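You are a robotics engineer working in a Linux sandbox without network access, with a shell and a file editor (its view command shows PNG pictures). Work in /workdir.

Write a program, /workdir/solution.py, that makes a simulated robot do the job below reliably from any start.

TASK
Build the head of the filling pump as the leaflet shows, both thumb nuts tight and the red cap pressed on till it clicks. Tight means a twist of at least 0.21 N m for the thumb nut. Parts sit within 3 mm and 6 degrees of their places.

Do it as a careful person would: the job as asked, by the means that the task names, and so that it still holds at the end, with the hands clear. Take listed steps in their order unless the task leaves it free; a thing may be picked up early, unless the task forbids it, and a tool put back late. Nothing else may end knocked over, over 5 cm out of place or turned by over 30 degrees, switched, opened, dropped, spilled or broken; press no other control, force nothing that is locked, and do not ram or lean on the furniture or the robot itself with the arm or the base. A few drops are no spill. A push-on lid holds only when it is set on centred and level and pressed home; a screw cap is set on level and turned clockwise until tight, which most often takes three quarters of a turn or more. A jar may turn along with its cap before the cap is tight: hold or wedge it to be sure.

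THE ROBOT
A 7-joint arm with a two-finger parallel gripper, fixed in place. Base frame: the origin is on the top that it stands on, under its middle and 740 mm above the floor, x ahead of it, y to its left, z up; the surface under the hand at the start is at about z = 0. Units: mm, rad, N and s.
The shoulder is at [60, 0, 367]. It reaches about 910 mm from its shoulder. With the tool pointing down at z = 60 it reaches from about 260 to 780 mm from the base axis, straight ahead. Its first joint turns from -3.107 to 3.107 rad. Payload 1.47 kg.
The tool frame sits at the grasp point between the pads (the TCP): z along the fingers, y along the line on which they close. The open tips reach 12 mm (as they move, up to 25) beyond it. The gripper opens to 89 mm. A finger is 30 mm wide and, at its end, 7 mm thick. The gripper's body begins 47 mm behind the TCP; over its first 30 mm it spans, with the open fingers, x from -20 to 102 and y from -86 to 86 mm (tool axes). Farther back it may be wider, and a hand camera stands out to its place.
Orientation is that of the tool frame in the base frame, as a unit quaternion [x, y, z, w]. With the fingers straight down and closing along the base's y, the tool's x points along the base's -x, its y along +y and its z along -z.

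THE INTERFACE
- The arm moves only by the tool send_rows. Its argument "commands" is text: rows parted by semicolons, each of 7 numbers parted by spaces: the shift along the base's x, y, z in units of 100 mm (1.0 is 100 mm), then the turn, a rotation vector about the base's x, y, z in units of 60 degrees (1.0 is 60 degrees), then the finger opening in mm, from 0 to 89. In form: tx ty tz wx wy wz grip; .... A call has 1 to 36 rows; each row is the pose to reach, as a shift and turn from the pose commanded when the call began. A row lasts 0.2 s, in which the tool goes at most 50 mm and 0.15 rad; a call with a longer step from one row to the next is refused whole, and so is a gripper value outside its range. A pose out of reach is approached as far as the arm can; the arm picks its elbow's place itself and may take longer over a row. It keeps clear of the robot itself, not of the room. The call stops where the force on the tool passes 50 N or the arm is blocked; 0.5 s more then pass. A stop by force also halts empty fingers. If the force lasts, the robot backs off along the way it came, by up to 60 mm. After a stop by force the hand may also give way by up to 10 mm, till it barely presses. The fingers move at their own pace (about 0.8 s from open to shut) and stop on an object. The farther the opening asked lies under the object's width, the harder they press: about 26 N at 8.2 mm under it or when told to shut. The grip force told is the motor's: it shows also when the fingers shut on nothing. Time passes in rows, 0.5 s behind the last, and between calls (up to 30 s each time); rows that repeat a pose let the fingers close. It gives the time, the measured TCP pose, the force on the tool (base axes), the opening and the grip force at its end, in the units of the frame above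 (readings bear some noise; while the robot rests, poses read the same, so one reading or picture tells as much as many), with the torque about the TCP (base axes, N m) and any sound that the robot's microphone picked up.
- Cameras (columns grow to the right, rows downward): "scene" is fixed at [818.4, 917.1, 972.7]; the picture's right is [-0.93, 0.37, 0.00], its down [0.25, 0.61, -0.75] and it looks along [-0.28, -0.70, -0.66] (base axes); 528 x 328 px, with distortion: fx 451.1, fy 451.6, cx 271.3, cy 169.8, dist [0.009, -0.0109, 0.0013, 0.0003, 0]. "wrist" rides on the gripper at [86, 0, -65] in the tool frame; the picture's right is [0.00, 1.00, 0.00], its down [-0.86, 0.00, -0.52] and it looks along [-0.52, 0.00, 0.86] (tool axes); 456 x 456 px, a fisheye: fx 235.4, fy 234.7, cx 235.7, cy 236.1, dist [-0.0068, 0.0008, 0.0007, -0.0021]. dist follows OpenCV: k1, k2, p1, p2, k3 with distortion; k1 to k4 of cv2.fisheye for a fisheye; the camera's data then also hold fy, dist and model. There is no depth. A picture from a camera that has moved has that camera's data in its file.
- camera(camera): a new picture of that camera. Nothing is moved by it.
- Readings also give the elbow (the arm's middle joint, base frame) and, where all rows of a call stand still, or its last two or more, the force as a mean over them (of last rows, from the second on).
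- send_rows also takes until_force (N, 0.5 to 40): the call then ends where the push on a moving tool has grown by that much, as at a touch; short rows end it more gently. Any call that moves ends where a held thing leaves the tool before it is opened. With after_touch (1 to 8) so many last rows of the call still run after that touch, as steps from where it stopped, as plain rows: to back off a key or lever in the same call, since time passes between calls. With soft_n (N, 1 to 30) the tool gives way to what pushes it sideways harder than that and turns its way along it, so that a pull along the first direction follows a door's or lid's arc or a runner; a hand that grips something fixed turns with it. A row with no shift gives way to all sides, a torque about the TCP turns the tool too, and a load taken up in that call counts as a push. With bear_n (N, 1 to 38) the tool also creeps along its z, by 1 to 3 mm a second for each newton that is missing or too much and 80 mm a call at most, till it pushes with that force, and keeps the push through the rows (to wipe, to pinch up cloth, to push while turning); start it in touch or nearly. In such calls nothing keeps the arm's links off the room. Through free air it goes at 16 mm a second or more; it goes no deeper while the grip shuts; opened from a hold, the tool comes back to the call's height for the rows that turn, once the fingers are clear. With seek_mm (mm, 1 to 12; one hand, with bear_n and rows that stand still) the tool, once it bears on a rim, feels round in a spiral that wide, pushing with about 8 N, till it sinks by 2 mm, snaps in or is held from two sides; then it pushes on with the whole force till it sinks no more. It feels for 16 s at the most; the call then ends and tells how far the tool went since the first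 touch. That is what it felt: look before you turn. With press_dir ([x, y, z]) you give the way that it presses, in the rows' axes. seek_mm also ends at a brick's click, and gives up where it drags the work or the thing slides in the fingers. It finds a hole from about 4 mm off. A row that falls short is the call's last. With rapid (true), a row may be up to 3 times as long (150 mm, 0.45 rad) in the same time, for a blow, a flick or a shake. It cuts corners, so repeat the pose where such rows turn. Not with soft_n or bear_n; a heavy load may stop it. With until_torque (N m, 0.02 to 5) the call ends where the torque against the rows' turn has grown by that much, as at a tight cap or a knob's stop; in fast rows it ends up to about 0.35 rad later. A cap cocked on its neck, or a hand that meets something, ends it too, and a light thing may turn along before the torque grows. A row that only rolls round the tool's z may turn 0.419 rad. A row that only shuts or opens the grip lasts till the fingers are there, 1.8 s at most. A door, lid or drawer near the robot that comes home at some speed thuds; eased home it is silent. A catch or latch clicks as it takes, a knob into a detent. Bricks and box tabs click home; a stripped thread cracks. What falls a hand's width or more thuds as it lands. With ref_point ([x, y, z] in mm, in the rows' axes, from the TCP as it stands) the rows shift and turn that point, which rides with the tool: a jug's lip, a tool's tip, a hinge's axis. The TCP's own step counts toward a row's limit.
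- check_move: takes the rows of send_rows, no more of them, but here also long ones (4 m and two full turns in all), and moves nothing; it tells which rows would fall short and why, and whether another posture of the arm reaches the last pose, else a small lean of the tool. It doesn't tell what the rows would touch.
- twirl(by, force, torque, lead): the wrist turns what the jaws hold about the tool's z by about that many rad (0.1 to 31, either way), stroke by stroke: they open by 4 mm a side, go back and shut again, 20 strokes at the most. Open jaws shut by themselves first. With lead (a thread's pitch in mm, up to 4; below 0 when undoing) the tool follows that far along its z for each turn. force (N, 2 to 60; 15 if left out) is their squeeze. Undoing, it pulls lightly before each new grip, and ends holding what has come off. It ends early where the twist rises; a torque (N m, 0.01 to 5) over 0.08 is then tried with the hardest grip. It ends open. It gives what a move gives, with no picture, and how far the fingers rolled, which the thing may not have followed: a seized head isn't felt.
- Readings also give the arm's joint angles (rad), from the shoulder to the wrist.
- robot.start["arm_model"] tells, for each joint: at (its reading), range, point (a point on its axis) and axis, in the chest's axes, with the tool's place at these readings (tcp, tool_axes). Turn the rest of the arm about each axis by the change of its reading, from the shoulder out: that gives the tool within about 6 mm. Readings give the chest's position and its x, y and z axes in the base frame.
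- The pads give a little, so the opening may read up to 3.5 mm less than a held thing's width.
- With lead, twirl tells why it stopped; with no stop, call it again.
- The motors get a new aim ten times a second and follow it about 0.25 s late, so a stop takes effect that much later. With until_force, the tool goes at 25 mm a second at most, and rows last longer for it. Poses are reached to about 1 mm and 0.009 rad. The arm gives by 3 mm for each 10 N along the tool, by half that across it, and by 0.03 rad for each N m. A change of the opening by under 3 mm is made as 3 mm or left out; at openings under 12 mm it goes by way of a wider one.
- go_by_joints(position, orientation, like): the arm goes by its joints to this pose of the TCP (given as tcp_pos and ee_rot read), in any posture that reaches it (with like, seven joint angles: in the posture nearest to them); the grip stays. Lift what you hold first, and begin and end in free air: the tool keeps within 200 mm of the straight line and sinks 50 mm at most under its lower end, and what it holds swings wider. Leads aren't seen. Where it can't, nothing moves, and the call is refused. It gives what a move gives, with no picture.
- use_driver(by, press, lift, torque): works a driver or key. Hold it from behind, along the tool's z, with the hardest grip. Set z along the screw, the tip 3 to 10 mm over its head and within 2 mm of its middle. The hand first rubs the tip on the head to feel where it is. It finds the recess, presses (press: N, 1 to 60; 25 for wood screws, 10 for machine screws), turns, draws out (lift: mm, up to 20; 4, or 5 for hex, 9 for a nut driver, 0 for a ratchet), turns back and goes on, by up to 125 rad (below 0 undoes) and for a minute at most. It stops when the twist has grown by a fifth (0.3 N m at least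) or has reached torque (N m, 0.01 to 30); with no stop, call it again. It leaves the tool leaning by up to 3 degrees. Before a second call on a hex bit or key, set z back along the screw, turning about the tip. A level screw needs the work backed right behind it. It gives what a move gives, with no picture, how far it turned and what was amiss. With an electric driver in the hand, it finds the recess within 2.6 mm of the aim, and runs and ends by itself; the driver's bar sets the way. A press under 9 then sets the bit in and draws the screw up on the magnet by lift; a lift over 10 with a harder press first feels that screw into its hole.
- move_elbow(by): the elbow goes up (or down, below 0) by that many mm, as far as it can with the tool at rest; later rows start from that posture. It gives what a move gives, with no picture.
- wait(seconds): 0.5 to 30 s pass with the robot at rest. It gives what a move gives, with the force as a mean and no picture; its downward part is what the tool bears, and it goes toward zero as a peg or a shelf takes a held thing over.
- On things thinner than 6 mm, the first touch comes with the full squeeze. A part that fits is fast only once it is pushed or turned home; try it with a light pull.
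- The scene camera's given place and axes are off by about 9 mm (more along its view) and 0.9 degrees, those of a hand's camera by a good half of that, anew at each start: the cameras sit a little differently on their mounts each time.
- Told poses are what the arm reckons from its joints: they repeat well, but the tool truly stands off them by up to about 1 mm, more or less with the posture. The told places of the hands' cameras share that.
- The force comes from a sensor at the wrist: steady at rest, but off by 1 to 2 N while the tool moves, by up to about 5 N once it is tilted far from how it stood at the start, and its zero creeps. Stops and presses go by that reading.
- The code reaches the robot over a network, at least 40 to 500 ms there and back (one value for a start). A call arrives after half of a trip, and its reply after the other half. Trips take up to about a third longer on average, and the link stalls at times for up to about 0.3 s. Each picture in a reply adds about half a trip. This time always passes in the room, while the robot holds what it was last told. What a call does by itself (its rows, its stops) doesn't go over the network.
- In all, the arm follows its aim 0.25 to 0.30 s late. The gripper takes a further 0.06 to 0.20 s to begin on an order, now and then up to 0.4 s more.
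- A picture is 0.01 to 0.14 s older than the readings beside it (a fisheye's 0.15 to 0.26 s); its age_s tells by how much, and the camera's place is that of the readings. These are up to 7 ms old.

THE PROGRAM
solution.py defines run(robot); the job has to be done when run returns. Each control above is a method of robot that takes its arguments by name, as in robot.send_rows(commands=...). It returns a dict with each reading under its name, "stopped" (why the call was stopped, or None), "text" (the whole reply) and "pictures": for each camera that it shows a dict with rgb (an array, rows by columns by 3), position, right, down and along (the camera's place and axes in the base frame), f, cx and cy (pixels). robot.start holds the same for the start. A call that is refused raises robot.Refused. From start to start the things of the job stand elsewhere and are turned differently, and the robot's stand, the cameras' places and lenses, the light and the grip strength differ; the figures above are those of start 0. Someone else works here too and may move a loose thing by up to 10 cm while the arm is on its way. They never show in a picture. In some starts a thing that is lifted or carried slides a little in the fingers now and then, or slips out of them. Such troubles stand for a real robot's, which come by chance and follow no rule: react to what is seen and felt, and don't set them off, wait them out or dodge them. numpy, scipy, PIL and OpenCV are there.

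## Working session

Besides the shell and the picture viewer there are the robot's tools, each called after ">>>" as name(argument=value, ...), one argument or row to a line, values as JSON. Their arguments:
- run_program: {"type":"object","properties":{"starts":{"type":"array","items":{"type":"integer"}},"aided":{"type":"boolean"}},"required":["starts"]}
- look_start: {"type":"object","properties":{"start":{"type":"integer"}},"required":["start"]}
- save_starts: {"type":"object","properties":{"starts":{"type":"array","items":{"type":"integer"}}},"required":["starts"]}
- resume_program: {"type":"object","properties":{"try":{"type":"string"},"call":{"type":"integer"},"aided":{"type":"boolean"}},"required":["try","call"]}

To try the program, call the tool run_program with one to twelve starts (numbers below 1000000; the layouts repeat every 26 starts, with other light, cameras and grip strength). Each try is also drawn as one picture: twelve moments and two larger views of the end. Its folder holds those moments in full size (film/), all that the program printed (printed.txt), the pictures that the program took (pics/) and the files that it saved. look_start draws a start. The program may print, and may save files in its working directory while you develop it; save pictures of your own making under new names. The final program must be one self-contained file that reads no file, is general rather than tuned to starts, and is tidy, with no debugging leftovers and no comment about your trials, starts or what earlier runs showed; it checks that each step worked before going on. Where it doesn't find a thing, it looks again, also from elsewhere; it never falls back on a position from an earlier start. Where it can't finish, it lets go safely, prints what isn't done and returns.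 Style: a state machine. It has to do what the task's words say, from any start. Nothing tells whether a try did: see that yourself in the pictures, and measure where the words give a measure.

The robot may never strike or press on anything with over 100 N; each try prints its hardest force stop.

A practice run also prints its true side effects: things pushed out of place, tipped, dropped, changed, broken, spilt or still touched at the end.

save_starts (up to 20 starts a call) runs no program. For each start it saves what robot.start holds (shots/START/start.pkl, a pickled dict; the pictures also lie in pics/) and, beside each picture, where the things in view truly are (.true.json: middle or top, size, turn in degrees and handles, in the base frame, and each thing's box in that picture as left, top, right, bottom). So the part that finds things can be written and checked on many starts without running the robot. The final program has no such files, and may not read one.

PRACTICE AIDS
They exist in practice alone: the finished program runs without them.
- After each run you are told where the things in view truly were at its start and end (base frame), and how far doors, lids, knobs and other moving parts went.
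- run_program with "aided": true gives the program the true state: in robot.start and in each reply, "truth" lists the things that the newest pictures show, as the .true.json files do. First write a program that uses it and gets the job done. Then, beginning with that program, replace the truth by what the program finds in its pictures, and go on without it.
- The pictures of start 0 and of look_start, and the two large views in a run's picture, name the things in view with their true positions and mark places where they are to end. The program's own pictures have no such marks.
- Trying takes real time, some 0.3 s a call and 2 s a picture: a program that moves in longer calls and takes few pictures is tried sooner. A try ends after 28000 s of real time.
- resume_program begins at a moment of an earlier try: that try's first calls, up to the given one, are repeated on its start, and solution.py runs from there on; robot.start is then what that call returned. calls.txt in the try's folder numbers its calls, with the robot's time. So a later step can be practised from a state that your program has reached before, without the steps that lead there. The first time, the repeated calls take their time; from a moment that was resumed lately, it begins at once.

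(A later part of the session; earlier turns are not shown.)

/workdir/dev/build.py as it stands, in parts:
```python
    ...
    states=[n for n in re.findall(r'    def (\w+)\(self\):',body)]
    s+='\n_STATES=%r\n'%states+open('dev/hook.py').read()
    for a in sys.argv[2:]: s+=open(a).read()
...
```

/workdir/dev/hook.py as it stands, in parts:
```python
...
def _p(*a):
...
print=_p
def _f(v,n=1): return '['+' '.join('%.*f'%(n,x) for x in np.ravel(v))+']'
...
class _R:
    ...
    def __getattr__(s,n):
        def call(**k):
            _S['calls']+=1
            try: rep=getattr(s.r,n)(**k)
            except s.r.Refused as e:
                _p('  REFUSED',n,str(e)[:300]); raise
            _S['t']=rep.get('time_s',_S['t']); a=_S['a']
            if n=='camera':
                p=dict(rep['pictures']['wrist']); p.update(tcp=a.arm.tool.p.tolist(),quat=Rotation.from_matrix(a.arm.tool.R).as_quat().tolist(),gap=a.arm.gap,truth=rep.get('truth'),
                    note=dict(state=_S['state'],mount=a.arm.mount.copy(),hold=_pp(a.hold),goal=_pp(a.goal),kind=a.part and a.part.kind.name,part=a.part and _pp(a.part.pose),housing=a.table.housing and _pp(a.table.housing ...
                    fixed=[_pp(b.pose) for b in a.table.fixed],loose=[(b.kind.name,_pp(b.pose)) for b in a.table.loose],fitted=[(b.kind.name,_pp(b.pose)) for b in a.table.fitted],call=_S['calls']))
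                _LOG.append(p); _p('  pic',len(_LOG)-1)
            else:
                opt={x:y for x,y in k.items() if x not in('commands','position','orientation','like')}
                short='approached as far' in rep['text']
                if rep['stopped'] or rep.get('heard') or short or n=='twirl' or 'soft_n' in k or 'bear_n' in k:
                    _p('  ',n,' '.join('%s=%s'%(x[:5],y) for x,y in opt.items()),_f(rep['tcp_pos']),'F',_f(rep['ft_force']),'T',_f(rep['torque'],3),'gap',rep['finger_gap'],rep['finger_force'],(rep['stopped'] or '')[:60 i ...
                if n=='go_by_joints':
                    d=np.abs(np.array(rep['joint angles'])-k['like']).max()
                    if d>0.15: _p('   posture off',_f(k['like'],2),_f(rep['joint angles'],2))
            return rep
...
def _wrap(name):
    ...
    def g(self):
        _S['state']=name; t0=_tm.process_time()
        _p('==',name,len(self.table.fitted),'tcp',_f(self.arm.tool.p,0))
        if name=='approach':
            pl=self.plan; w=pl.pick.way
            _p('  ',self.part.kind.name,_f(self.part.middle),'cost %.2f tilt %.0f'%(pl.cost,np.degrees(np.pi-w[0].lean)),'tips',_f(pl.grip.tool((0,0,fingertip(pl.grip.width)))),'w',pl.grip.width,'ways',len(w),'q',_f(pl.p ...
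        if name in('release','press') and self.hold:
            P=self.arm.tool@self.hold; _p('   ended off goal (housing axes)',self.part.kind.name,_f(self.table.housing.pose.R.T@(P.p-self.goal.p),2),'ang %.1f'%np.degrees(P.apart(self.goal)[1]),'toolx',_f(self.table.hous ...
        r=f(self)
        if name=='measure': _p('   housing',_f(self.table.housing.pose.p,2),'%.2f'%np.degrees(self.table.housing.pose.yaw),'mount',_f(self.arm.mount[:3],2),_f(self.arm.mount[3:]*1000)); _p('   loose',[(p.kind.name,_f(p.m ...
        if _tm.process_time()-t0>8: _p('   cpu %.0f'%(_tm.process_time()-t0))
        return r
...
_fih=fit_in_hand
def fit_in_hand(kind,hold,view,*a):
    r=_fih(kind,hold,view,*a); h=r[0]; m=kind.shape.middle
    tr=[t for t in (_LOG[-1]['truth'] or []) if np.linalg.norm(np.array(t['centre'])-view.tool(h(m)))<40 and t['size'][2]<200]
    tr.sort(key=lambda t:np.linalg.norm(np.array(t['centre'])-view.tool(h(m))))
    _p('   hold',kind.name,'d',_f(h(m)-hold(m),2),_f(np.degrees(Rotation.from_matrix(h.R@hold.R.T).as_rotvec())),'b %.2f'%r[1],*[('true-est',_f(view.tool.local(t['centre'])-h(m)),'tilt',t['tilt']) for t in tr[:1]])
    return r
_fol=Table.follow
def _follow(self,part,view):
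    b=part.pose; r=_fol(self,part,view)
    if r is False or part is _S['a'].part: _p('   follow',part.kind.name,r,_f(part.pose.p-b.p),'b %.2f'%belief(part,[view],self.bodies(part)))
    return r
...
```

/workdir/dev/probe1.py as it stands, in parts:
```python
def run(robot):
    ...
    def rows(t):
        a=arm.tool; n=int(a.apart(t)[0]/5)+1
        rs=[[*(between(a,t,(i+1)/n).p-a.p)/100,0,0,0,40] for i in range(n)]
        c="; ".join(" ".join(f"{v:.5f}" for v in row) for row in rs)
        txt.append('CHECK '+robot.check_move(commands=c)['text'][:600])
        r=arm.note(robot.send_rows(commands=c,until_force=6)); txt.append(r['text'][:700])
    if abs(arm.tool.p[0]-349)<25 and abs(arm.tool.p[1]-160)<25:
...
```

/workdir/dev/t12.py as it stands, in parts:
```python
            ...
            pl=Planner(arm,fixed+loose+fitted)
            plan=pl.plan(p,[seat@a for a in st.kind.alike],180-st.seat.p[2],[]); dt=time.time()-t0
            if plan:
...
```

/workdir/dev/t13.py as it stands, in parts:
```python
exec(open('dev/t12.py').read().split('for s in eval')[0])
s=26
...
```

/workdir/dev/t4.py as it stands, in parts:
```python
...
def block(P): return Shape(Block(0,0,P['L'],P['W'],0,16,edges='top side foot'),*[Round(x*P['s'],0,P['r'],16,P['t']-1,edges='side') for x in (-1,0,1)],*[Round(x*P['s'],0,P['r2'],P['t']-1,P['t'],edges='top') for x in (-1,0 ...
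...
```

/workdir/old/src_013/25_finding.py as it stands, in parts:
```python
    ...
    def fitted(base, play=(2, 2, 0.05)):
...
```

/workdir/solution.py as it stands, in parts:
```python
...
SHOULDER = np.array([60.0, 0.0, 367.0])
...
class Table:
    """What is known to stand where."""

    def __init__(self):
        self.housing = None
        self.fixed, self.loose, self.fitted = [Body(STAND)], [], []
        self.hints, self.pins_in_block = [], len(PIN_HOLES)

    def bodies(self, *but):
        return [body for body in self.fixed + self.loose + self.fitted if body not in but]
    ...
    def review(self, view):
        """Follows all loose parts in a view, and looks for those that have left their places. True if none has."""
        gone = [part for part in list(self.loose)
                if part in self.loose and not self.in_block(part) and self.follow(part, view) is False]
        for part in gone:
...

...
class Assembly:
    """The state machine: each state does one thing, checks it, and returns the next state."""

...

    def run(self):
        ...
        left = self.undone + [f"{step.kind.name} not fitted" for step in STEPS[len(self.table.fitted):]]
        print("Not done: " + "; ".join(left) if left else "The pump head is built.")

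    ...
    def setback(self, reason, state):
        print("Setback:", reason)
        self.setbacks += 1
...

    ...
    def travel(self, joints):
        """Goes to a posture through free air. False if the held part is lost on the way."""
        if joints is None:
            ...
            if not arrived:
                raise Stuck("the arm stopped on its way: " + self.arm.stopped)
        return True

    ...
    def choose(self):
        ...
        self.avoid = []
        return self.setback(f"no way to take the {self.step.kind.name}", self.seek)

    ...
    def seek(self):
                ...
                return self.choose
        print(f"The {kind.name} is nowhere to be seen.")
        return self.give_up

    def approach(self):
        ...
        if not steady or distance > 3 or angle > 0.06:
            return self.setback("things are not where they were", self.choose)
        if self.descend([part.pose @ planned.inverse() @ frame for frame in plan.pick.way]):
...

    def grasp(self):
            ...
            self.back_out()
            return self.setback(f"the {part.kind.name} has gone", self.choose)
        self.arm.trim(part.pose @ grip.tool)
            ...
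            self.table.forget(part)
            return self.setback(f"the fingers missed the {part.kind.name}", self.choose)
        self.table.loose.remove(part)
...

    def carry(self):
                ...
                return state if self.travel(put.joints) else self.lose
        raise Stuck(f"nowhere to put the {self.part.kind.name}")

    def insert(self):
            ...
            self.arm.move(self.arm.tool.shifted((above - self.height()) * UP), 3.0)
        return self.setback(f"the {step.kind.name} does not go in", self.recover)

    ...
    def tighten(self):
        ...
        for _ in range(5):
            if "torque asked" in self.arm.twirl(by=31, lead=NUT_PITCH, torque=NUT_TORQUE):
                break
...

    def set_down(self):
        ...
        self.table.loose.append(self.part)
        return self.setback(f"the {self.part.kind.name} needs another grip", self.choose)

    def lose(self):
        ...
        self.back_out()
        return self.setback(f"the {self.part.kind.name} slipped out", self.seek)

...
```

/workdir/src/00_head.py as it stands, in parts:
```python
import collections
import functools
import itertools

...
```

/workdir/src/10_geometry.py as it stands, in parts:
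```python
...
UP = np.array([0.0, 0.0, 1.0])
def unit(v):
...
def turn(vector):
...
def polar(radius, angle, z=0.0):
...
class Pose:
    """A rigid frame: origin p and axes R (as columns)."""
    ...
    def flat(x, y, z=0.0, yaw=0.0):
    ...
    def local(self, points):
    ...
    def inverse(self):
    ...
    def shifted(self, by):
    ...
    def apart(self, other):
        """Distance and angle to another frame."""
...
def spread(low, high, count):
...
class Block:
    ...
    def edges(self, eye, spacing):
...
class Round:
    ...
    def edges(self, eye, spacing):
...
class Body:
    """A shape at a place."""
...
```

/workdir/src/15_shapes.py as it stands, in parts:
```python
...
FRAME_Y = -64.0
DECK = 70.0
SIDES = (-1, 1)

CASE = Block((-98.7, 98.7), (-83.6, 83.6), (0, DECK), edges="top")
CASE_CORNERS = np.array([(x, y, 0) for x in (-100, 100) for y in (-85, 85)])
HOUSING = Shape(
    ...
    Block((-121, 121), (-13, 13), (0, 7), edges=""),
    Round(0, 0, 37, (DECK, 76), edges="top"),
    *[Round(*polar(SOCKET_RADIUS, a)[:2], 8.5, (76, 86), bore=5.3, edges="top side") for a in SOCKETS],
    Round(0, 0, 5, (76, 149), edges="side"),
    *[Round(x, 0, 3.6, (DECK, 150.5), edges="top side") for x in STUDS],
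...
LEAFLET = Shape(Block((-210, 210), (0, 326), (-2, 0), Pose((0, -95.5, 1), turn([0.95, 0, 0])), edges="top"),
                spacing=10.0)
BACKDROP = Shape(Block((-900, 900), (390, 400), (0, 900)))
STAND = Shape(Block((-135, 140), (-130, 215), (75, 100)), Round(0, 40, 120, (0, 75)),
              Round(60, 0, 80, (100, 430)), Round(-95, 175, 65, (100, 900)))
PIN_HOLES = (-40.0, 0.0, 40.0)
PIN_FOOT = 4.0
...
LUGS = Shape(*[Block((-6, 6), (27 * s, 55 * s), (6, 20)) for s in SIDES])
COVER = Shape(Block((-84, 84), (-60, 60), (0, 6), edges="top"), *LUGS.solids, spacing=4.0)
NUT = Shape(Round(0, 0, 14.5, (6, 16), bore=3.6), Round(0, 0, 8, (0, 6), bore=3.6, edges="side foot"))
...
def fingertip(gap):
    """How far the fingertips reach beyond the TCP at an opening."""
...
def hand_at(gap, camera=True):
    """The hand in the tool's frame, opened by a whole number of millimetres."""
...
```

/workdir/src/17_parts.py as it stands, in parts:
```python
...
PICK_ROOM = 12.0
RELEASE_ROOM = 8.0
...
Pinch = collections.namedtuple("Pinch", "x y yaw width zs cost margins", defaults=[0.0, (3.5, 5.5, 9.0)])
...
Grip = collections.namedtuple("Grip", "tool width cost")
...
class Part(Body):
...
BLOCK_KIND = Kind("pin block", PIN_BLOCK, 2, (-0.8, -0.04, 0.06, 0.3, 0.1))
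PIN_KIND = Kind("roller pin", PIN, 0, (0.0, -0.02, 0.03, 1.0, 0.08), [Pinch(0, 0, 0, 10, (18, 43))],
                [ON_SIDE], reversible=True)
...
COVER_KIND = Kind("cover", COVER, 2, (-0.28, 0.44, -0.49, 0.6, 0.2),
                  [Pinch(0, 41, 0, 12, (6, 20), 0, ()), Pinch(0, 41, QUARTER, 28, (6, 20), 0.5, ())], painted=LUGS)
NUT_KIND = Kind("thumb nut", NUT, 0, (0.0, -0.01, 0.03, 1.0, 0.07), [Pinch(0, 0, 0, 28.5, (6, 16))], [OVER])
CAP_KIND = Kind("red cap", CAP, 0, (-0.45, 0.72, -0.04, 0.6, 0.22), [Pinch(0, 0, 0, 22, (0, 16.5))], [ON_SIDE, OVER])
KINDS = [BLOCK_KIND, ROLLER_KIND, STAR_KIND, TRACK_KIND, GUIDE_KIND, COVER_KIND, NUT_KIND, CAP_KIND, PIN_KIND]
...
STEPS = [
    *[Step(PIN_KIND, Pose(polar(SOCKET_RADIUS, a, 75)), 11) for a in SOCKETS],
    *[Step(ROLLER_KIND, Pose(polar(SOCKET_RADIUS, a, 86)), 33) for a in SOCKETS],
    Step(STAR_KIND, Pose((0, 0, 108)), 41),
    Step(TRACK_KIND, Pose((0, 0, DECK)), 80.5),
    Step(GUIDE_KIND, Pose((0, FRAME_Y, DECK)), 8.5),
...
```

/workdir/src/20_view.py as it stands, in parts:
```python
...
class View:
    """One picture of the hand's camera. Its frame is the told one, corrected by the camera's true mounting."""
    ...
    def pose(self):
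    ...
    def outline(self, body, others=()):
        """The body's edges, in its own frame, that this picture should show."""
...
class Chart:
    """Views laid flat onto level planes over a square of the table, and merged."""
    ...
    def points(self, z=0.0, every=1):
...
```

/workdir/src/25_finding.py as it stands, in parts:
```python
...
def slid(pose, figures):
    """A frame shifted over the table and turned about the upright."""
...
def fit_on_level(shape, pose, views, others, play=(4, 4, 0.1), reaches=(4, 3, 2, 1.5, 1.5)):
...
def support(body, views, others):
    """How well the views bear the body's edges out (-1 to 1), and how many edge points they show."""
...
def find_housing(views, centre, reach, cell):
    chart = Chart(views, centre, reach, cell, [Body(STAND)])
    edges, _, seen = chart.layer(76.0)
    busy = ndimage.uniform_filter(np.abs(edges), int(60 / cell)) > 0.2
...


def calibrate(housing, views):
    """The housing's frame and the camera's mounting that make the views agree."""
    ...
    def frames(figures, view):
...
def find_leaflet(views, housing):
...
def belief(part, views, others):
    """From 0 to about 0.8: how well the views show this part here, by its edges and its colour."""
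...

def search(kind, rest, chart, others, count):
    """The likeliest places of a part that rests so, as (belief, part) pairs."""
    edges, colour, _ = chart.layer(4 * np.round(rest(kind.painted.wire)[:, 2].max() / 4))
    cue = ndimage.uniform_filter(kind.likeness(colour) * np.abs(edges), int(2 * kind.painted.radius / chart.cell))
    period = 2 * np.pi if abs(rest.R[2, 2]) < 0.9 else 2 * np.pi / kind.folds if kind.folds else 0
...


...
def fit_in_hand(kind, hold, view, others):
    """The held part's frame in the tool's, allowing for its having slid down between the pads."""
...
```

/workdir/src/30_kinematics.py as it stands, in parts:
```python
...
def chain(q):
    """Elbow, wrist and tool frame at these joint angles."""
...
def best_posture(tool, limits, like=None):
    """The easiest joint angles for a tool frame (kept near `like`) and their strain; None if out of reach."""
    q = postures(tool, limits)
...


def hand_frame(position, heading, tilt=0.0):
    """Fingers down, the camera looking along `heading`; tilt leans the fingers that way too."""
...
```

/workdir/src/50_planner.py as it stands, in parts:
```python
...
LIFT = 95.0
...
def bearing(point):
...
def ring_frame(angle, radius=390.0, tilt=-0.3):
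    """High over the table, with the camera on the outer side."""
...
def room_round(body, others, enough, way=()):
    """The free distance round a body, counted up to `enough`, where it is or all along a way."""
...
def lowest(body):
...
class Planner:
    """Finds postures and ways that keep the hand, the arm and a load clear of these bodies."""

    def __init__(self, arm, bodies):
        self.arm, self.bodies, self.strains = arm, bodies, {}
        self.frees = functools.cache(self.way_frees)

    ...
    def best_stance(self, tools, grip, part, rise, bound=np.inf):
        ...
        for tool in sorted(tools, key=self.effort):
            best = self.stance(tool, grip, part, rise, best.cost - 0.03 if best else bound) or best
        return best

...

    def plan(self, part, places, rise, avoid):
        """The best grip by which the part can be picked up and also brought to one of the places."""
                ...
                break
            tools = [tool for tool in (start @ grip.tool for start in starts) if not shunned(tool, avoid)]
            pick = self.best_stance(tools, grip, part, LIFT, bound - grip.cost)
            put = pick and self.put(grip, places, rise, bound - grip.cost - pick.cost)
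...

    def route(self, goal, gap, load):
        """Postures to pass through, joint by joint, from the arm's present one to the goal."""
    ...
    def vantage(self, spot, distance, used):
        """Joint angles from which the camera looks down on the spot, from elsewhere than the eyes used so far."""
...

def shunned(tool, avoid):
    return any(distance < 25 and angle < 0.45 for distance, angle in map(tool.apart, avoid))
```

```bash
cd /workdir; cat > src/40_arm.py <<'E'
# ---------------------------------------------------------------- the controls

class Stuck(Exception):
    """A move could not be planned, was refused or did not get where it should."""


def between(a, b, share):
    twist = Rotation.from_matrix(b.R @ a.R.T).as_rotvec()
    return Pose(a.p + share * (b.p - a.p), turn(share * twist) @ a.R)


class Arm:
    """The robot's controls in terms of frames, and its latest readings."""

    def __init__(self, robot):
        self.robot = robot
        self.limits = np.array(robot.start["arm_model"]["range"])
        self.mount = np.zeros(6)
        self.note(robot.start)
        self.opening = self.gap
        self.first_view = View(robot.start["pictures"]["wrist"], self.tool, self.gap, self.mount)
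        self.camera = self.tool.inverse() @ self.first_view.told

    def note(self, reply):
        self.tool = Pose(reply["tcp_pos"], Rotation.from_quat(reply["ee_rot"]).as_matrix())
        self.gap, self.joints = reply["finger_gap"], np.array(reply["joint angles"])
        self.stopped, self.heard = reply["stopped"] or "", str(reply.get("heard") or "")
        return reply

    def call(self, control, **arguments):
        try:
            return getattr(self.robot, control)(**arguments)
        except self.robot.Refused as refusal:
            raise Stuck(str(refusal)) from refusal

    def look(self):
        return View(self.call("camera", camera="wrist")["pictures"]["wrist"], self.tool, self.gap, self.mount)

    def send(self, frames, **options):
        """Goes through the frames, a row each. True unless it was stopped or fell short."""
        for first in range(0, len(frames), 36):
            rows = [[*(frame.p - self.tool.p) / 100,
                     *Rotation.from_matrix(frame.R @ self.tool.R.T).as_rotvec() * 3 / np.pi, self.opening]
                    for frame in frames[first:first + 36]]
            commands = "; ".join(" ".join(f"{value:.5f}" for value in row) for row in rows)
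            self.note(self.call("send_rows", commands=commands, **options))
            if self.stopped or self.tool.apart(frames[first + len(rows) - 1])[0] > 4:
                return False
        return True

    def move(self, target, step=15.0, **options):
        """Goes straight to the target, by `step` mm a row."""
        distance, angle = self.tool.apart(target)
        count = int(max(distance / step, angle / 0.06)) + 1
        return self.send([between(self.tool, target, (i + 1) / count) for i in range(count)], **options)

    def shift(self, by, step, **options):
        return self.move(self.tool.shifted(by), step, **options)

    def trim(self, target):
        """Takes out what a move left between the tool and its target."""
        for _ in range(2):
            distance, angle = self.tool.apart(target)
            if distance > 0.3 or angle > 0.006:
                self.move(target, 3.0, until_force=8)

    def fingers(self, opening):
        self.opening = float(np.clip(opening, 0, 89))
        self.send([self.tool] * 2)

    def swing(self, joints):
        """Goes to a posture joint by joint, or else takes the tool along the same way by rows."""
        target = chain(joints)[2]
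        try:
            self.note(self.call("go_by_joints", position=target.p.tolist(), like=joints.tolist(),
                                orientation=Rotation.from_matrix(target.R).as_quat().tolist()))
        except Stuck:
            count = int(np.abs(joints - self.joints).sum() / 0.04) + 2
            self.send([chain(stop)[2] for stop in np.linspace(self.joints, joints, count)[1:]])
        return not self.stopped and self.tool.apart(target)[0] < 8

    def twirl(self, **options):
        reply = self.note(self.call("twirl", **options))
        self.opening = self.gap
        return reply["text"]
E
python - <<'E'
s=open('src/60_assembly.py').read()
open('old/60_assembly_013.py','w').write(s)
E
cat > src/55_table.py <<'E'
# ---------------------------------------------------------------- the state of the table

FOUND = 0.33
HINTED = 0.22
THERE = 0.28


class Table:
    """What is known to stand where."""

    def __init__(self):
        self.housing = None
        self.fixed, self.loose, self.fitted = [Body(STAND)], [], []
        self.hints, self.occupied, self.pins_in_block = [], [], len(PIN_HOLES)

    def bodies(self, *but):
        return [body for body in self.fixed + self.loose + self.fitted if body not in but]

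    def of_kind(self, kind):
        return [part for part in self.loose if part.kind is kind]

    def missing(self, kind):
        needed = 1 if kind is BLOCK_KIND else sum(step.kind is kind for step in STEPS[len(self.fitted):])
        if kind is PIN_KIND and not self.of_kind(BLOCK_KIND):
            needed -= self.pins_in_block
        return needed - len(self.of_kind(kind))

    def pins_of(self, block):
        return [pin for pin in self.of_kind(PIN_KIND)
                if block.kind is BLOCK_KIND and block.distance(pin.middle) < 12 and abs(pin.pose.R[2, 2]) > 0.9]

    def holder(self, part):
        """The block that a pin stands in; any other part goes by itself."""
        return next((block for block in self.of_kind(BLOCK_KIND) if part in self.pins_of(block)), part)

    def add(self, part, views):
        self.loose.append(part)
        self.occupied.append(part.middle)
        self.hints = [(kind, spot) for kind, spot in self.hints if kind is not part.kind or self.missing(kind)]
        if part.kind is BLOCK_KIND:
            pins = [Part(PIN_KIND, part.pose @ Pose((x, 0, PIN_FOOT))) for x in PIN_HOLES]
            self.loose += sorted(pins, key=lambda pin: -support(pin, views, [part])[0])[:self.pins_in_block]

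    def take(self, part):
        self.pins_in_block -= self.holder(part) is not part
        self.loose.remove(part)

    def forget(self, part):
        part = self.holder(part)
        self.loose = [other for other in self.loose if other is not part and other not in self.pins_of(part)]
        self.hints.insert(0, (part.kind, part.middle))

    def levels(self):
        """The faces that a fallen part may lie on, as frames and half sizes."""
        faces = [(self.housing.pose.shifted(z * UP), half) for z, half in ((DECK, (100, 85)), (DISC, (30, 30)))]
        faces += [(part.pose.shifted(COVER_TOP * UP), (84, 60))
                  for part in self.loose + self.fitted if part.kind is COVER_KIND]
        return faces + [(Pose((0, 40, 100)), (140, 175))]

    def take_stock(self, views, centre, reach, cell, fallen=False):
        """Adds the missing parts that the views show around the centre; fallen ones may lie any way, anywhere."""
        chart, found = Chart(views, centre, reach, cell, self.fixed), []
        levels = [(Pose(R=self.housing.pose.R), (np.inf, np.inf))] + (self.levels() if fallen else [])
        for kind, (face, half) in itertools.product(KINDS, levels):
            area = (np.abs(face.local(chart.points())[..., :2]) < half).all(-1)
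            for rest in kind.rests[:None if fallen else 1] if self.missing(kind) > 0 and area.any() else []:
                found += search(kind, Pose(face.p * UP, face.R) @ rest, chart, area, self.bodies(), self.missing(kind) + 4)
        for certainty, part in sorted(found, key=lambda pair: -pair[0]):
            if self.missing(part.kind) > 0 and room_round(part, self.bodies(), 1.0) > -2.5:
                if certainty > FOUND:
                    self.add(part, views)
                elif certainty > HINTED and len(views) > 1:
                    self.hints.append((part.kind, part.middle))

    def follow(self, part, view):
        """Fits a loose part to a near view anew. False if the view shows that it is not there."""
        part = self.holder(part)
        others = self.bodies(part)
        whole = len(part.shape.edges(part.pose.local(view.pose.p)))
        if np.linalg.norm(view.pose.p - part.middle) > 380 or len(view.outline(part, others)) < 0.4 * whole:
            return True
        there = Part(part.kind, fit_on_level(part.shape, part.pose, [view], others, reaches=(6, 4, 3, 2, 1.5, 1.5)))
        if support(there, [view], others)[0] < THERE:
            self.forget(part)
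            return False
        change = there.pose @ part.pose.inverse()
        for moved in self.pins_of(part) + [part]:
            moved.pose = change @ moved.pose
        return True

    def review(self, view):
        """Follows all loose parts in a view, and looks for those that have left their places. True if none has."""
        gone = [part for part in list(self.loose)
                if part in self.loose and self.holder(part) is part and not self.follow(part, view)]
        for part in gone:
            self.take_stock([view], part.middle, 160, 1.5)
        return not gone

    def spare_places(self, part, rest):
        """Frames in which the part rests so on open table, among where things have stood and in easy reach."""
        corners = np.array(self.occupied + list(self.housing.pose(CASE_CORNERS)), np.float32)
        hull = cv2.convexHull(corners[:, :2].copy())
        spots = np.array([SHOULDER * [1, 1, 0] + polar(radius, angle)
                          for radius in range(300, 601, 25) for angle in np.arange(-1.7, 1.7, 0.06)])
        spots = spots[[cv2.pointPolygonTest(hull, spot[:2].tolist(), False) > 0 for spot in spots]]
        room = np.min([body.distance(spots + z * UP) for body in self.bodies(part) for z in (10, 80)], axis=0)
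        merit = np.minimum(room - part.shape.radius, 110) - 0.06 * np.linalg.norm(spots - part.middle, axis=1)
        best = [i for i in np.argsort(-merit) if room[i] > part.shape.radius + 15][:12:6]
        return [Pose.flat(*spot, yaw) @ rest @ alike for spot in spots[best] for yaw in spread(0, 2 * np.pi, 12)
                for alike in part.kind.alike[::len(part.kind.spins)]]
E
cat > src/60_assembly.py <<'E'
# ---------------------------------------------------------------- the job

ARRIVAL = 180.0
LONGEST_SLIDE = 16.0
NUT_TORQUE = 0.3
NUT_PITCH = 1.25
CLICK_FORCE = 30.0
PATIENCE = 8

# Where to try a part that does not go in: shifts along the pads and across them, and a twist.
NUDGES = [(0, 0, 0), (-1.4, 0, 0), (1.4, 0, 0), (0, 1.2, 0), (0, -1.2, 0), (-2.8, 0, 0), (2.8, 0, 0),
          (-0.7, 0, 0.03), (0.7, 0, -0.03), (-4.2, 0, 0), (4.2, 0, 0)]
TURNING_GRIP = Grip(hand_frame((0, 0, 5 + fingertip(NUT_WIDTH)), 0), NUT_WIDTH + 6, 0)
PUSHING_GRIP = Grip(hand_frame((0, 0, CAP_KIND.height + fingertip(0)), 0), 0, 0)


class Assembly:
    """The state machine: each state does one thing, checks it, and returns the next state."""

    def __init__(self, robot):
        self.arm, self.table = Arm(robot), Table()
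        self.views = [self.arm.first_view]
        self.part = self.plan = self.hold = self.goal = None
        self.way_back, self.avoid, self.setbacks = [], [], 0
        self.felt_home = self.secured = False

    def run(self):
        state = self.survey
        while state:
            try:
                state = state()
            except Exception as trouble:
                state = None if state in (self.give_up, self.finish) else self.setback(trouble, self.recover)
        left = [step.kind.name for step in STEPS[len(self.table.fitted):]]
        print("Not done, still to be fitted: " + ", ".join(left) if left else "The pump head is built.")

    # What the states are made of

    @property
    def step(self):
        return STEPS[len(self.table.fitted)]

    @property
    def seat(self):
        return self.table.housing.pose @ self.step.seat

    def setback(self, reason, state):
        print("Setback:", reason)
        self.setbacks += 1
        return state if self.setbacks <= PATIENCE else self.give_up

    def planner(self, *without):
        return Planner(self.arm, self.table.bodies(*without), self.avoid)

    def holding(self):
        return self.hold is not None and self.arm.gap > self.plan.grip.width - 4.5

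    def travel(self, joints):
        """Goes to a posture through free air. False if the held part is lost on the way."""
        if joints is None:
            raise Stuck("out of reach")
        load = self.hold and Body(self.part.shape, self.hold)
        for stop in self.planner().route(joints, self.arm.gap, load):
            arrived = self.arm.swing(stop)
            if load and not self.holding():
                return False
            if not arrived:
                raise Stuck("the arm stopped on its way " + self.arm.stopped)
        return True

    def reach(self, stance):
        """Travels to where a stance's way begins; one that cannot be reached stays shunned."""
        self.avoid.append(stance.tool)
        kept = self.travel(stance.joints)
        self.avoid.pop()
        return kept

    def look_from(self, joints):
        self.travel(joints)
        return self.arm.look()

    def descend(self, tool, way):
        """Goes in to a tool frame along its way, gently. False if something is in it."""
        self.way_back = []
        for last, shift in itertools.pairwise([*way[::-1], 0 * UP]):
            self.way_back.insert(0, tool.shifted(last))
            if not self.arm.move(tool.shifted(shift), 5.0, until_force=6) and self.arm.tool.apart(tool)[0] > 2:
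                return False
        return True

    def back_out(self):
        """Leaves by the way that is kept for it, gently round its corners."""
        while self.way_back:
            self.arm.move(self.way_back.pop(0), 10.0, **({"until_force": 10} if self.way_back else {}))

    def let_go(self, height):
        """Opens, and lifts the fingertips to this height or at least clear of the part."""
        self.hold = None
        self.arm.fingers(self.plan.grip.width + RELEASE_ROOM)
        self.way_back = [self.arm.tool.shifted(max(50, height - self.arm.tool((0, 0, 25))[2]) * UP)]
        self.back_out()

    def goals(self, part):
        """Where a part may be brought, best first: its seat, else a spare place from which to take it anew."""
        yield [self.seat @ alike for alike in part.kind.alike], ARRIVAL - self.seat.p[2]
        for rest in part.kind.rests[:2]:
            yield self.table.spare_places(part, rest), LIFT

    def bring(self, places, rise, state):
        """Takes the held part over the best of these places. The state to go on with; None if none will do."""
        put = self.planner().put(Grip(self.hold.inverse(), self.plan.grip.width, 0), places, rise)
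        if put:
            self.goal = put.tool @ self.hold
            return state if self.reach(put) else self.lose
        return None

    def check_hold(self):
        if self.part.kind is not PIN_KIND:
            self.hold = fit_in_hand(self.part.kind, self.hold, self.arm.look(), self.table.bodies())

    def aim(self, height, along=0.0, across=0.0, twist=0.0):
        """The tool's frame that has the held part this high over its goal, and nudged so."""
        closing = unit((self.goal @ self.hold.inverse()).R[:, 1] * [1, 1, 0])
        place = slid(self.goal, (0, 0, twist)).shifted(height * UP + along * np.cross(closing, UP) + across * closing)
        return place @ self.hold.inverse()

    def height(self):
        return (self.arm.tool @ self.hold).p[2] - self.goal.p[2]

    def sink(self):
        """Pushes the held part down for as long as it gives, slowly where it is to meet something."""
        rim, rest = self.step.rim, self.step.rest
        for depth, pace, force in ((max(rim - 4, rest + 2), 1.2, 6), (rest + 3, 2.5, 6), (rest - 4, 1.0, 4)):
            before = np.inf
            while self.holding() and depth + 0.8 < self.height() < before - 0.25:
                before = self.height()
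                self.arm.shift((depth - before) * UP, pace, until_force=force, soft_n=2)
                if self.arm.stopped and self.height() < rest + 1.2:
                    return
            if self.height() > depth + 1.5:
                return

    def captive(self):
        """Whether the held part, eased off what it stands on, is held from two sides."""
        self.arm.shift(2.5 * UP, 1.5)
        middle, held = self.arm.tool, True
        for side in SIDES:
            self.arm.move(middle.shifted(3 * side * middle.R[:, 1]), 0.6, until_force=4)
            held &= bool(self.arm.stopped)
            self.arm.move(middle, 1.5)
        self.arm.shift(-6 * UP, 1.0, until_force=6, soft_n=2)
        return held

    def is_home(self):
        """Whether the held part has come to rest in its seat, even if it has slid in the fingers meanwhile."""
        if self.height() > self.step.rest + 2:
            if self.part.kind is PIN_KIND:
                return self.height() < LONGEST_SLIDE and self.captive()
            self.check_hold()
        return self.height() < self.step.rest + 2

    def height_in_seat(self, expected):
        """How high the step's part is seen over its seat, by as many looks as that takes. None if it is not."""
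        shape, others = self.step.kind.shape, self.table.bodies()
        heights, views = np.arange(0, self.step.rim + 4, 3.0), [self.arm.look()]
        while True:
            (score, pose), *fits = fit_upright(shape, self.seat, views, others, [expected, *heights])
            best, best_pose = max(fits, key=lambda fit: fit[0])
            if score > THERE and score > best - 0.08 and (self.felt_home or len(views) > 1):
                return pose.p[2] - self.seat.p[2]
            if len(views) == 3:
                return best_pose.p[2] - self.seat.p[2] if best > THERE else None
            spot = self.seat(shape.middle) + expected * UP
            views.append(self.look_from(self.planner().vantage(spot, 220, [view.pose.p for view in views])))

    def outlooks(self, kind):
        """Postures to look for a part from, with the area that each shows: at the hints, then all round."""
        for spot in [spot for hinted, spot in self.table.hints if hinted is kind][:3]:
            spot, used = spot * [1, 1, 0], []
            spot[2] = (DECK + 10) * (self.table.housing.distance(spot + 30 * UP) < 0)
            for distance in (290, 330, 260):
                yield self.planner().vantage(spot, distance, used), spot, 220
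                used.append(self.arm.tool(self.arm.camera.p))
        for tilt, radius, angles in ((0.0, 380, range(-120, 121, 30)), (-0.7, 620, range(100, -101, -25))):
            for angle in np.radians(angles):
                yield self.arm_at(ring_frame(angle, tilt=tilt)), SHOULDER + polar(radius, angle), 300

    def arm_at(self, tool):
        return best_posture(tool, self.arm.limits)[0]

    def stand_over(self, grip, height):
        """Brings the empty hand, by this grip, to the step's part at this height over its seat."""
        places = [self.seat.shifted(height * UP) @ spin for spin in self.step.kind.spins]
        stance = self.planner().put(grip, places, 50)
        if not stance:
            raise Stuck(f"no way to the {self.step.kind.name} in its seat")
        self.arm.fingers(grip.width and grip.width + 6)
        self.reach(stance)
        if not self.descend(stance.tool, stance.open_way):
            self.avoid.append(stance.tool)
            raise Stuck(f"the hand did not get to the {self.step.kind.name} in its seat")
        self.arm.trim(stance.tool)

    # The states

    def survey(self):
        side = -1 if bearing(self.arm.tool.p) > 0 else 1
        for angles, tilt in (([-80, -40, 0, 40, 80], -0.3), ([60, 20, -20, -60], -0.1)):
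            self.views += [self.look_from(self.arm_at(ring_frame(side * a, tilt=tilt))) for a in np.radians(angles)]
            self.table.housing = find_housing(self.views, (300, 0), 560, 4.0)
            if self.table.housing:
                return self.measure
        print("The pump is nowhere to be seen.")
        return self.give_up

    def measure(self):
        table, housing = self.table, self.table.housing
        leaflet = find_leaflet(self.views, housing)
        table.fixed = [Body(STAND), housing, Body(BACKDROP, housing.pose)] + ([leaflet] if leaflet else [])
        near = [self.look_from(self.arm_at(hand_frame(housing.pose.p + z * UP, bearing(housing.pose.p) + heading)))
                for heading, z in zip(spread(0, 2 * np.pi, 4), (225, 255, 225, 255))]
        housing.pose, self.arm.mount[:] = calibrate(housing, near)
        if min(support(housing, [view], [])[0] for view in near) < 0.4:
            return self.setback("the pump is not clearly seen", self.survey)
        self.views += near
        if leaflet:
            leaflet.pose = fit_on_level(LEAFLET, leaflet.pose, self.views, [housing])
        table.take_stock(self.views, (250, 0), 800, 2.0)
        return self.choose

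    def choose(self):
        if len(self.table.fitted) == len(STEPS):
            return self.finish
        parts = self.table.of_kind(self.step.kind)
        if not parts:
            return self.seek
        parts.sort(key=lambda part: -room_round(part, self.table.bodies(part, self.table.holder(part)), 60.0))
        for goals in zip(*map(self.goals, parts)):
            for part, (places, rise) in zip(parts, goals):
                self.plan = places and self.planner(part).plan(part, places, rise)
                if self.plan:
                    self.part, part.pose = part, self.plan.pick.tool @ self.plan.grip.tool.inverse()
                    return self.approach
        self.table.forget(parts[0])
        self.avoid.clear()
        return self.setback(f"no way to take the {self.step.kind.name}", self.seek)

    def seek(self):
        kind = self.step.kind
        in_block = kind is PIN_KIND and self.table.pins_in_block and not self.table.of_kind(BLOCK_KIND)
        self.arm.fingers(89)
        for joints, spot, reach in self.outlooks(BLOCK_KIND if in_block else kind):
            with contextlib.suppress(Stuck):
                view = self.look_from(joints)
                self.table.review(view)
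                self.table.take_stock([view], spot, reach, 1.5, fallen=True)
            if self.table.missing(kind) <= 0 or reach > 250 and self.table.of_kind(kind):
                return self.choose
        print(f"The {kind.name} is nowhere to be seen.")
        return self.give_up

    def approach(self):
        part, pick, planned = self.part, self.plan.pick, self.part.pose
        self.arm.fingers(self.plan.grip.width + PICK_ROOM)
        self.reach(pick)
        steady = self.table.review(self.arm.look())
        distance, angle = part.pose.apart(planned)
        if not steady or distance > 3 or angle > 0.06:
            return self.setback("things are not where they were", self.choose)
        if self.descend(part.pose @ self.plan.grip.tool, pick.open_way):
            return self.grasp
        touched = bool(self.arm.stopped)
        self.back_out()
        self.avoid.append(pick.tool)
        if touched:
            self.table.forget(part)
        return self.setback(f"the hand did not get to the {part.kind.name}", self.choose)

    def grasp(self):
        part, grip = self.part, self.plan.grip
        if not self.table.follow(part, self.arm.look()):
            self.back_out()
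            return self.setback(f"the {part.kind.name} has gone", self.choose)
        self.arm.trim(part.pose @ grip.tool)
        self.arm.fingers(grip.width - 10)
        if not -4 < self.arm.gap - grip.width < 2.5:
            self.arm.fingers(grip.width + PICK_ROOM)
            self.back_out()
            self.table.forget(part)
            return self.setback(f"the fingers missed the {part.kind.name}", self.choose)
        self.table.take(part)
        self.hold = self.arm.tool.inverse() @ part.pose
        self.felt_home = self.secured = False
        self.way_back = [self.arm.tool.shifted(shift) for shift in self.plan.pick.loaded_way]
        self.back_out()
        return self.carry

    def carry(self):
        if not self.holding():
            return self.lose
        self.check_hold()
        return self.bring(*next(self.goals(self.part)), self.insert) or self.park

    def insert(self):
        step, self.way_back = self.step, [self.arm.tool]
        self.arm.move(self.aim(step.rim + 14), 5.0, until_force=6)
        if not self.holding():
            return self.lose
        self.check_hold()
        above = step.rim + 3
        for nudge in NUDGES:
            if self.arm.move(self.aim(above, *nudge), 2.0, until_force=6):
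                self.arm.trim(self.aim(above, *nudge))
            self.sink()
            self.felt_home = self.holding() and self.is_home()
            if not self.holding():
                return self.lose
            if self.felt_home:
                return self.press if step.kind is CAP_KIND else self.release
            above = max(step.rim, self.height()) + 3
            self.arm.shift((above - self.height()) * UP, 3.0)
        self.avoid.append(self.aim(0))
        self.back_out()
        return self.setback(f"the {step.kind.name} does not go in", self.park)

    def press(self):
        self.arm.shift((-self.height() - 12) * UP, 1.2, until_force=CLICK_FORCE)
        self.secured = bool(self.arm.heard)
        return self.release

    def release(self):
        self.let_go(ARRIVAL)
        return self.verify

    def verify(self):
        step = self.step
        height = self.height_in_seat(0 if self.secured else step.rest)
        if height is None:
            self.table.hints.insert(0, (step.kind, self.seat.p))
            return self.setback(f"the {step.kind.name} is not in its seat", self.seek)
        self.part.pose = self.seat.shifted(height * UP)
        if height > step.rest + 3:
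            self.table.loose.append(self.part)
            return self.setback(f"the {step.kind.name} sits too high", self.choose)
        if step.rest and (height > 3 or not self.secured):
            return self.tighten if step.kind is NUT_KIND else self.push_home
        self.part.pose = self.seat
        self.table.fitted.append(self.part)
        self.part, self.setbacks = None, 0
        self.avoid.clear()
        return self.choose

    def tighten(self):
        self.stand_over(TURNING_GRIP, self.part.pose.p[2] - self.seat.p[2])
        lowest_z = self.seat(TURNING_GRIP.tool.p)[2] - 2
        again, self.secured = self.secured, False
        for _ in range(6):
            if self.arm.tool.p[2] < lowest_z + 0.5:
                self.arm.shift(2 * UP, 2.0)
            left = 2 * np.pi * (self.arm.tool.p[2] - lowest_z) / NUT_PITCH
            self.secured = "torque asked" in self.arm.twirl(by=float(np.clip(left, 3, 31)), lead=NUT_PITCH, torque=NUT_TORQUE)
            if self.secured:
                break
        self.way_back = [self.arm.tool.shifted(50 * UP)]
        self.back_out()
        return self.verify if self.secured and not again else self.setback("the nut is not yet tight and down", self.verify)

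    def push_home(self):
        self.stand_over(PUSHING_GRIP, self.step.rest + 3)
        self.arm.shift((-self.step.rest - 18) * UP, 1.2, until_force=CLICK_FORCE + 5)
        self.secured = bool(self.arm.heard or self.arm.stopped)
        self.back_out()
        return self.setback("the cap took a second push", self.verify)

    def park(self):
        for places, rise in list(self.goals(self.part))[1:]:
            state = self.bring(places, rise, self.set_down)
            if state:
                return state
        raise Stuck(f"nowhere to put the {self.part.kind.name}")

    def set_down(self):
        self.way_back = [self.arm.tool]
        self.arm.move(self.aim(LONGEST_SLIDE), 5.0, until_force=6)
        self.arm.move(self.aim(-4), 1.0, until_force=4)
        if not self.holding():
            return self.lose
        self.part.pose = self.goal
        self.table.loose.append(self.part)
        self.let_go(LIFT)
        return self.setback(f"the {self.part.kind.name} needs another grip", self.choose)

    def lose(self):
        spot = (self.arm.tool @ self.hold)(self.part.shape.middle)
        self.let_go(ARRIVAL)
        self.felt_home = False
        if np.linalg.norm((spot - self.seat(self.part.shape.middle))[:2]) < 30:
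            return self.setback(f"the {self.part.kind.name} slipped out over its seat", self.verify)
        self.table.hints.insert(0, (self.part.kind, spot))
        return self.setback(f"the {self.part.kind.name} slipped out", self.seek)

    def recover(self):
        self.back_out()
        if not self.table.occupied:
            return self.survey
        if self.hold:
            return self.carry
        return self.verify if self.part and self.part not in self.table.loose and self.felt_home else self.choose

    def give_up(self):
        self.back_out()
        if self.holding():
            with contextlib.suppress(Stuck):
                self.park()
            self.arm.shift((-4 - lowest(Body(self.part.shape, self.arm.tool @ self.hold))) * UP, 2.5, until_force=4)
            self.let_go(LIFT)
        return self.finish

    def finish(self):
        self.arm.shift(60 * UP, 10.0, until_force=10)
        return None


def run(robot):
    Assembly(robot).run()
E
python - <<'E'
import re
def sub(f,a,b,n=1):
    s=open(f).read(); assert a in s,(f,a); open(f,'w').write(s.replace(a,b) if n==0 else s.replace(a,b,n))
sub('src/00_head.py','import collections\n','import collections\nimport contextlib\n')
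sub('src/15_shapes.py','DECK = 70.0\n','DECK = 70.0\nDISC = 76.0\nCOVER_TOP = 6.0\nNUT_WIDTH = 28.5\n')
sub('src/15_shapes.py','(DECK, 76)','(DECK, DISC)'); sub('src/15_shapes.py','(76, 86)','(DISC, 86)'); sub('src/15_shapes.py','(76, 149)','(DISC, 149)')
sub('src/15_shapes.py','(-60, 60), (0, 6)','(-60, 60), (0, COVER_TOP)')
sub('src/17_parts.py','Pinch(0, 0, 0, 28.5,','Pinch(0, 0, 0, NUT_WIDTH,')
sub('src/25_finding.py','chart.layer(76.0)','chart.layer(DISC)')
sub('src/25_finding.py','def search(kind, rest, chart, others, count):\n    """The likeliest places of a part that rests so, as','def search(kind, rest, chart, area, others, count):\n    """The likeliest places in an area for a part that rests so, as')
sub('src/25_finding.py','cue = ndimage.uniform_filter(','cue = area * ndimage.uniform_filter(')
sub('src/50_planner.py','''def __init__(self, arm, bodies):
        self.arm, self.bodies, self.strains = arm, bodies, {}''','''def __init__(self, arm, bodies, shunned=()):
        self.arm, self.bodies, self.shunned, self.strains = arm, bodies, shunned, {}''')
sub('src/50_planner.py','''keep the hand, the arm and a load clear of these bodies."""''','''keep hand, arm and load clear of these bodies, and off the shunned frames."""''')
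sub('src/50_planner.py','''            best = self.stance(tool, grip, part, rise, best.cost - 0.03 if best else bound) or best''','''            if not any(distance < 25 and angle < 0.45 for distance, angle in map(tool.apart, self.shunned)):
                best = self.stance(tool, grip, part, rise, best.cost - 0.03 if best else bound) or best''')
sub('src/50_planner.py','def plan(self, part, places, rise, avoid)','def plan(self, part, places, rise)')
sub('src/50_planner.py','''            tools = [tool for tool in (start @ grip.tool for start in starts) if not shunned(tool, avoid)]
            pick = self.best_stance(tools, grip''','''            pick = self.best_stance([start @ grip.tool for start in starts], grip''')
s=open('src/50_planner.py').read(); s=s[:s.index('\n\ndef shunned')]; open('src/50_planner.py','w').write(s)
sub('dev/t12.py','180-st.seat.p[2],[])','180-st.seat.p[2])')
# hook
sub('dev/hook.py',"pl=self.plan; w=pl.pick.way","pl=self.plan; w=[pl.pick.tool]")
sub('dev/hook.py',"'ways',len(w)","'ways',len(pl.pick.open_way),len(pl.pick.loaded_way)")
sub('dev/hook.py',"r=_fih(kind,hold,view,*a); h=r[0]","r=h=_fih(kind,hold,view,*a)")
sub('dev/hook.py',"'b %.2f'%r[1],","'s %.2f'%support(Body(kind.shape,view.tool@h),[view],*a)[0],")
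sub('dev/hook.py',"if r is False or part is _S['a'].part: _p('   follow',part.kind.name,r,_f(part.pose.p-b.p),'b %.2f'%belief(part,[view],self.bodies(part)))","if r is False or part is _S['a'].part: _p('   follow',part.kind.name,r,_f(part.pose.p-b.p),'s %.2f'%support(part,[view],self.bodies(part))[0])")
sub('dev/hook.py',"_p('  REFUSED',n,str(e)[:300]); raise","_p('  REFUSED',n,str(e)[:300],'from',_f(_S['a'].arm.joints,2),'to',_f(k.get('like',[]),2)); raise")
sub('dev/hook.py',"'SHORT' if short else ''","('SHORT q '+_f(rep['joint angles'],2)+' '+rep['text'][max(0,rep['text'].find('approached as far')-150):][:320].replace('\\n',' ')) if short else ''")
sub('dev/hook.py',"if d>0.15: _p('   posture off'","if d>0.15 and abs(k['like'][1])>0.15: _p('   posture off'")
sub('dev/hook.py',"_fol=Table.follow","""_sb=Assembly.setback
def _setback(self,reason,state):
    if isinstance(reason,Exception) and not isinstance(reason,Stuck): _p('CRASH',_tb.format_exc())
    return _sb(self,reason,state)
Assembly.setback=_setback
_fu=fit_upright
def fit_upright(shape,pose,views,others,shifts):
    r=_fu(shape,pose,views,others,shifts)
    if _S['state']=='verify': _p('   seat',len(views),_f([x[0] for x in r[:8]],2),'h %.1f'%(r[0][1].p[2]-pose.p[2]))
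    return r
_fol=Table.follow""")
E
cat > dev/probe2.py <<'E'

def _choose(self):
    if _S.get('done'): return None
    _S['done']=1
    import builtins
    if not (_SEL(self)): return None
    a=self.arm; a.fingers(40); L=[]
    for bear,rad,head,tilt in [(b,r,h,t) for b in (-45,0,-90) for r in (160,200) for h,t in ((180,0),(90,0),(45,0),(0,0),(180,-0.5),(90,0.5),(0,0.4))]:
        b=np.radians(bear); f=hand_frame(SHOULDER*[1,1,0]+polar(rad,b,230),b+np.radians(head)+0.05,tilt)
        q=self.arm_at(f)
        if q is None: _p('probe',bear,rad,head,tilt,'no ik'); continue
        try: self.travel(q)
        except Stuck as e: _p('probe',bear,rad,head,tilt,'travel',e,'room %.0f'%room_round(Body(hand_at(40),f),[Body(STAND)],60.)); continue
        zs=np.arange(220,9,-10)
        r=a.robot.r.check_move(commands='; '.join('0 0 %.3f 0 0 0 40'%((z-a.tool.p[2])/100) for z in zs))
        rooms=[room_round(Body(hand_at(40),Pose((*f.p[:2],z),f.R)),[Body(STAND)],60.) for z in zs]
        _p('probe',bear,rad,head,tilt,_f(a.joints,2),'rooms',_f(rooms[::2],0),'ik',''.join('.' if self.arm_at(Pose((*f.p[:2],z),f.R)) is None else '+' for z in zs),'|',r['text'][:420].replace('\n',' '))
    return None
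_SEL=lambda s: s.table.housing.pose.p[0]>0 and abs(s.table.housing.pose.p[1])>=0
Assembly.choose=_choose
E
python dev/build.py dev dev/probe2.py
```

```text
1678 lines
```

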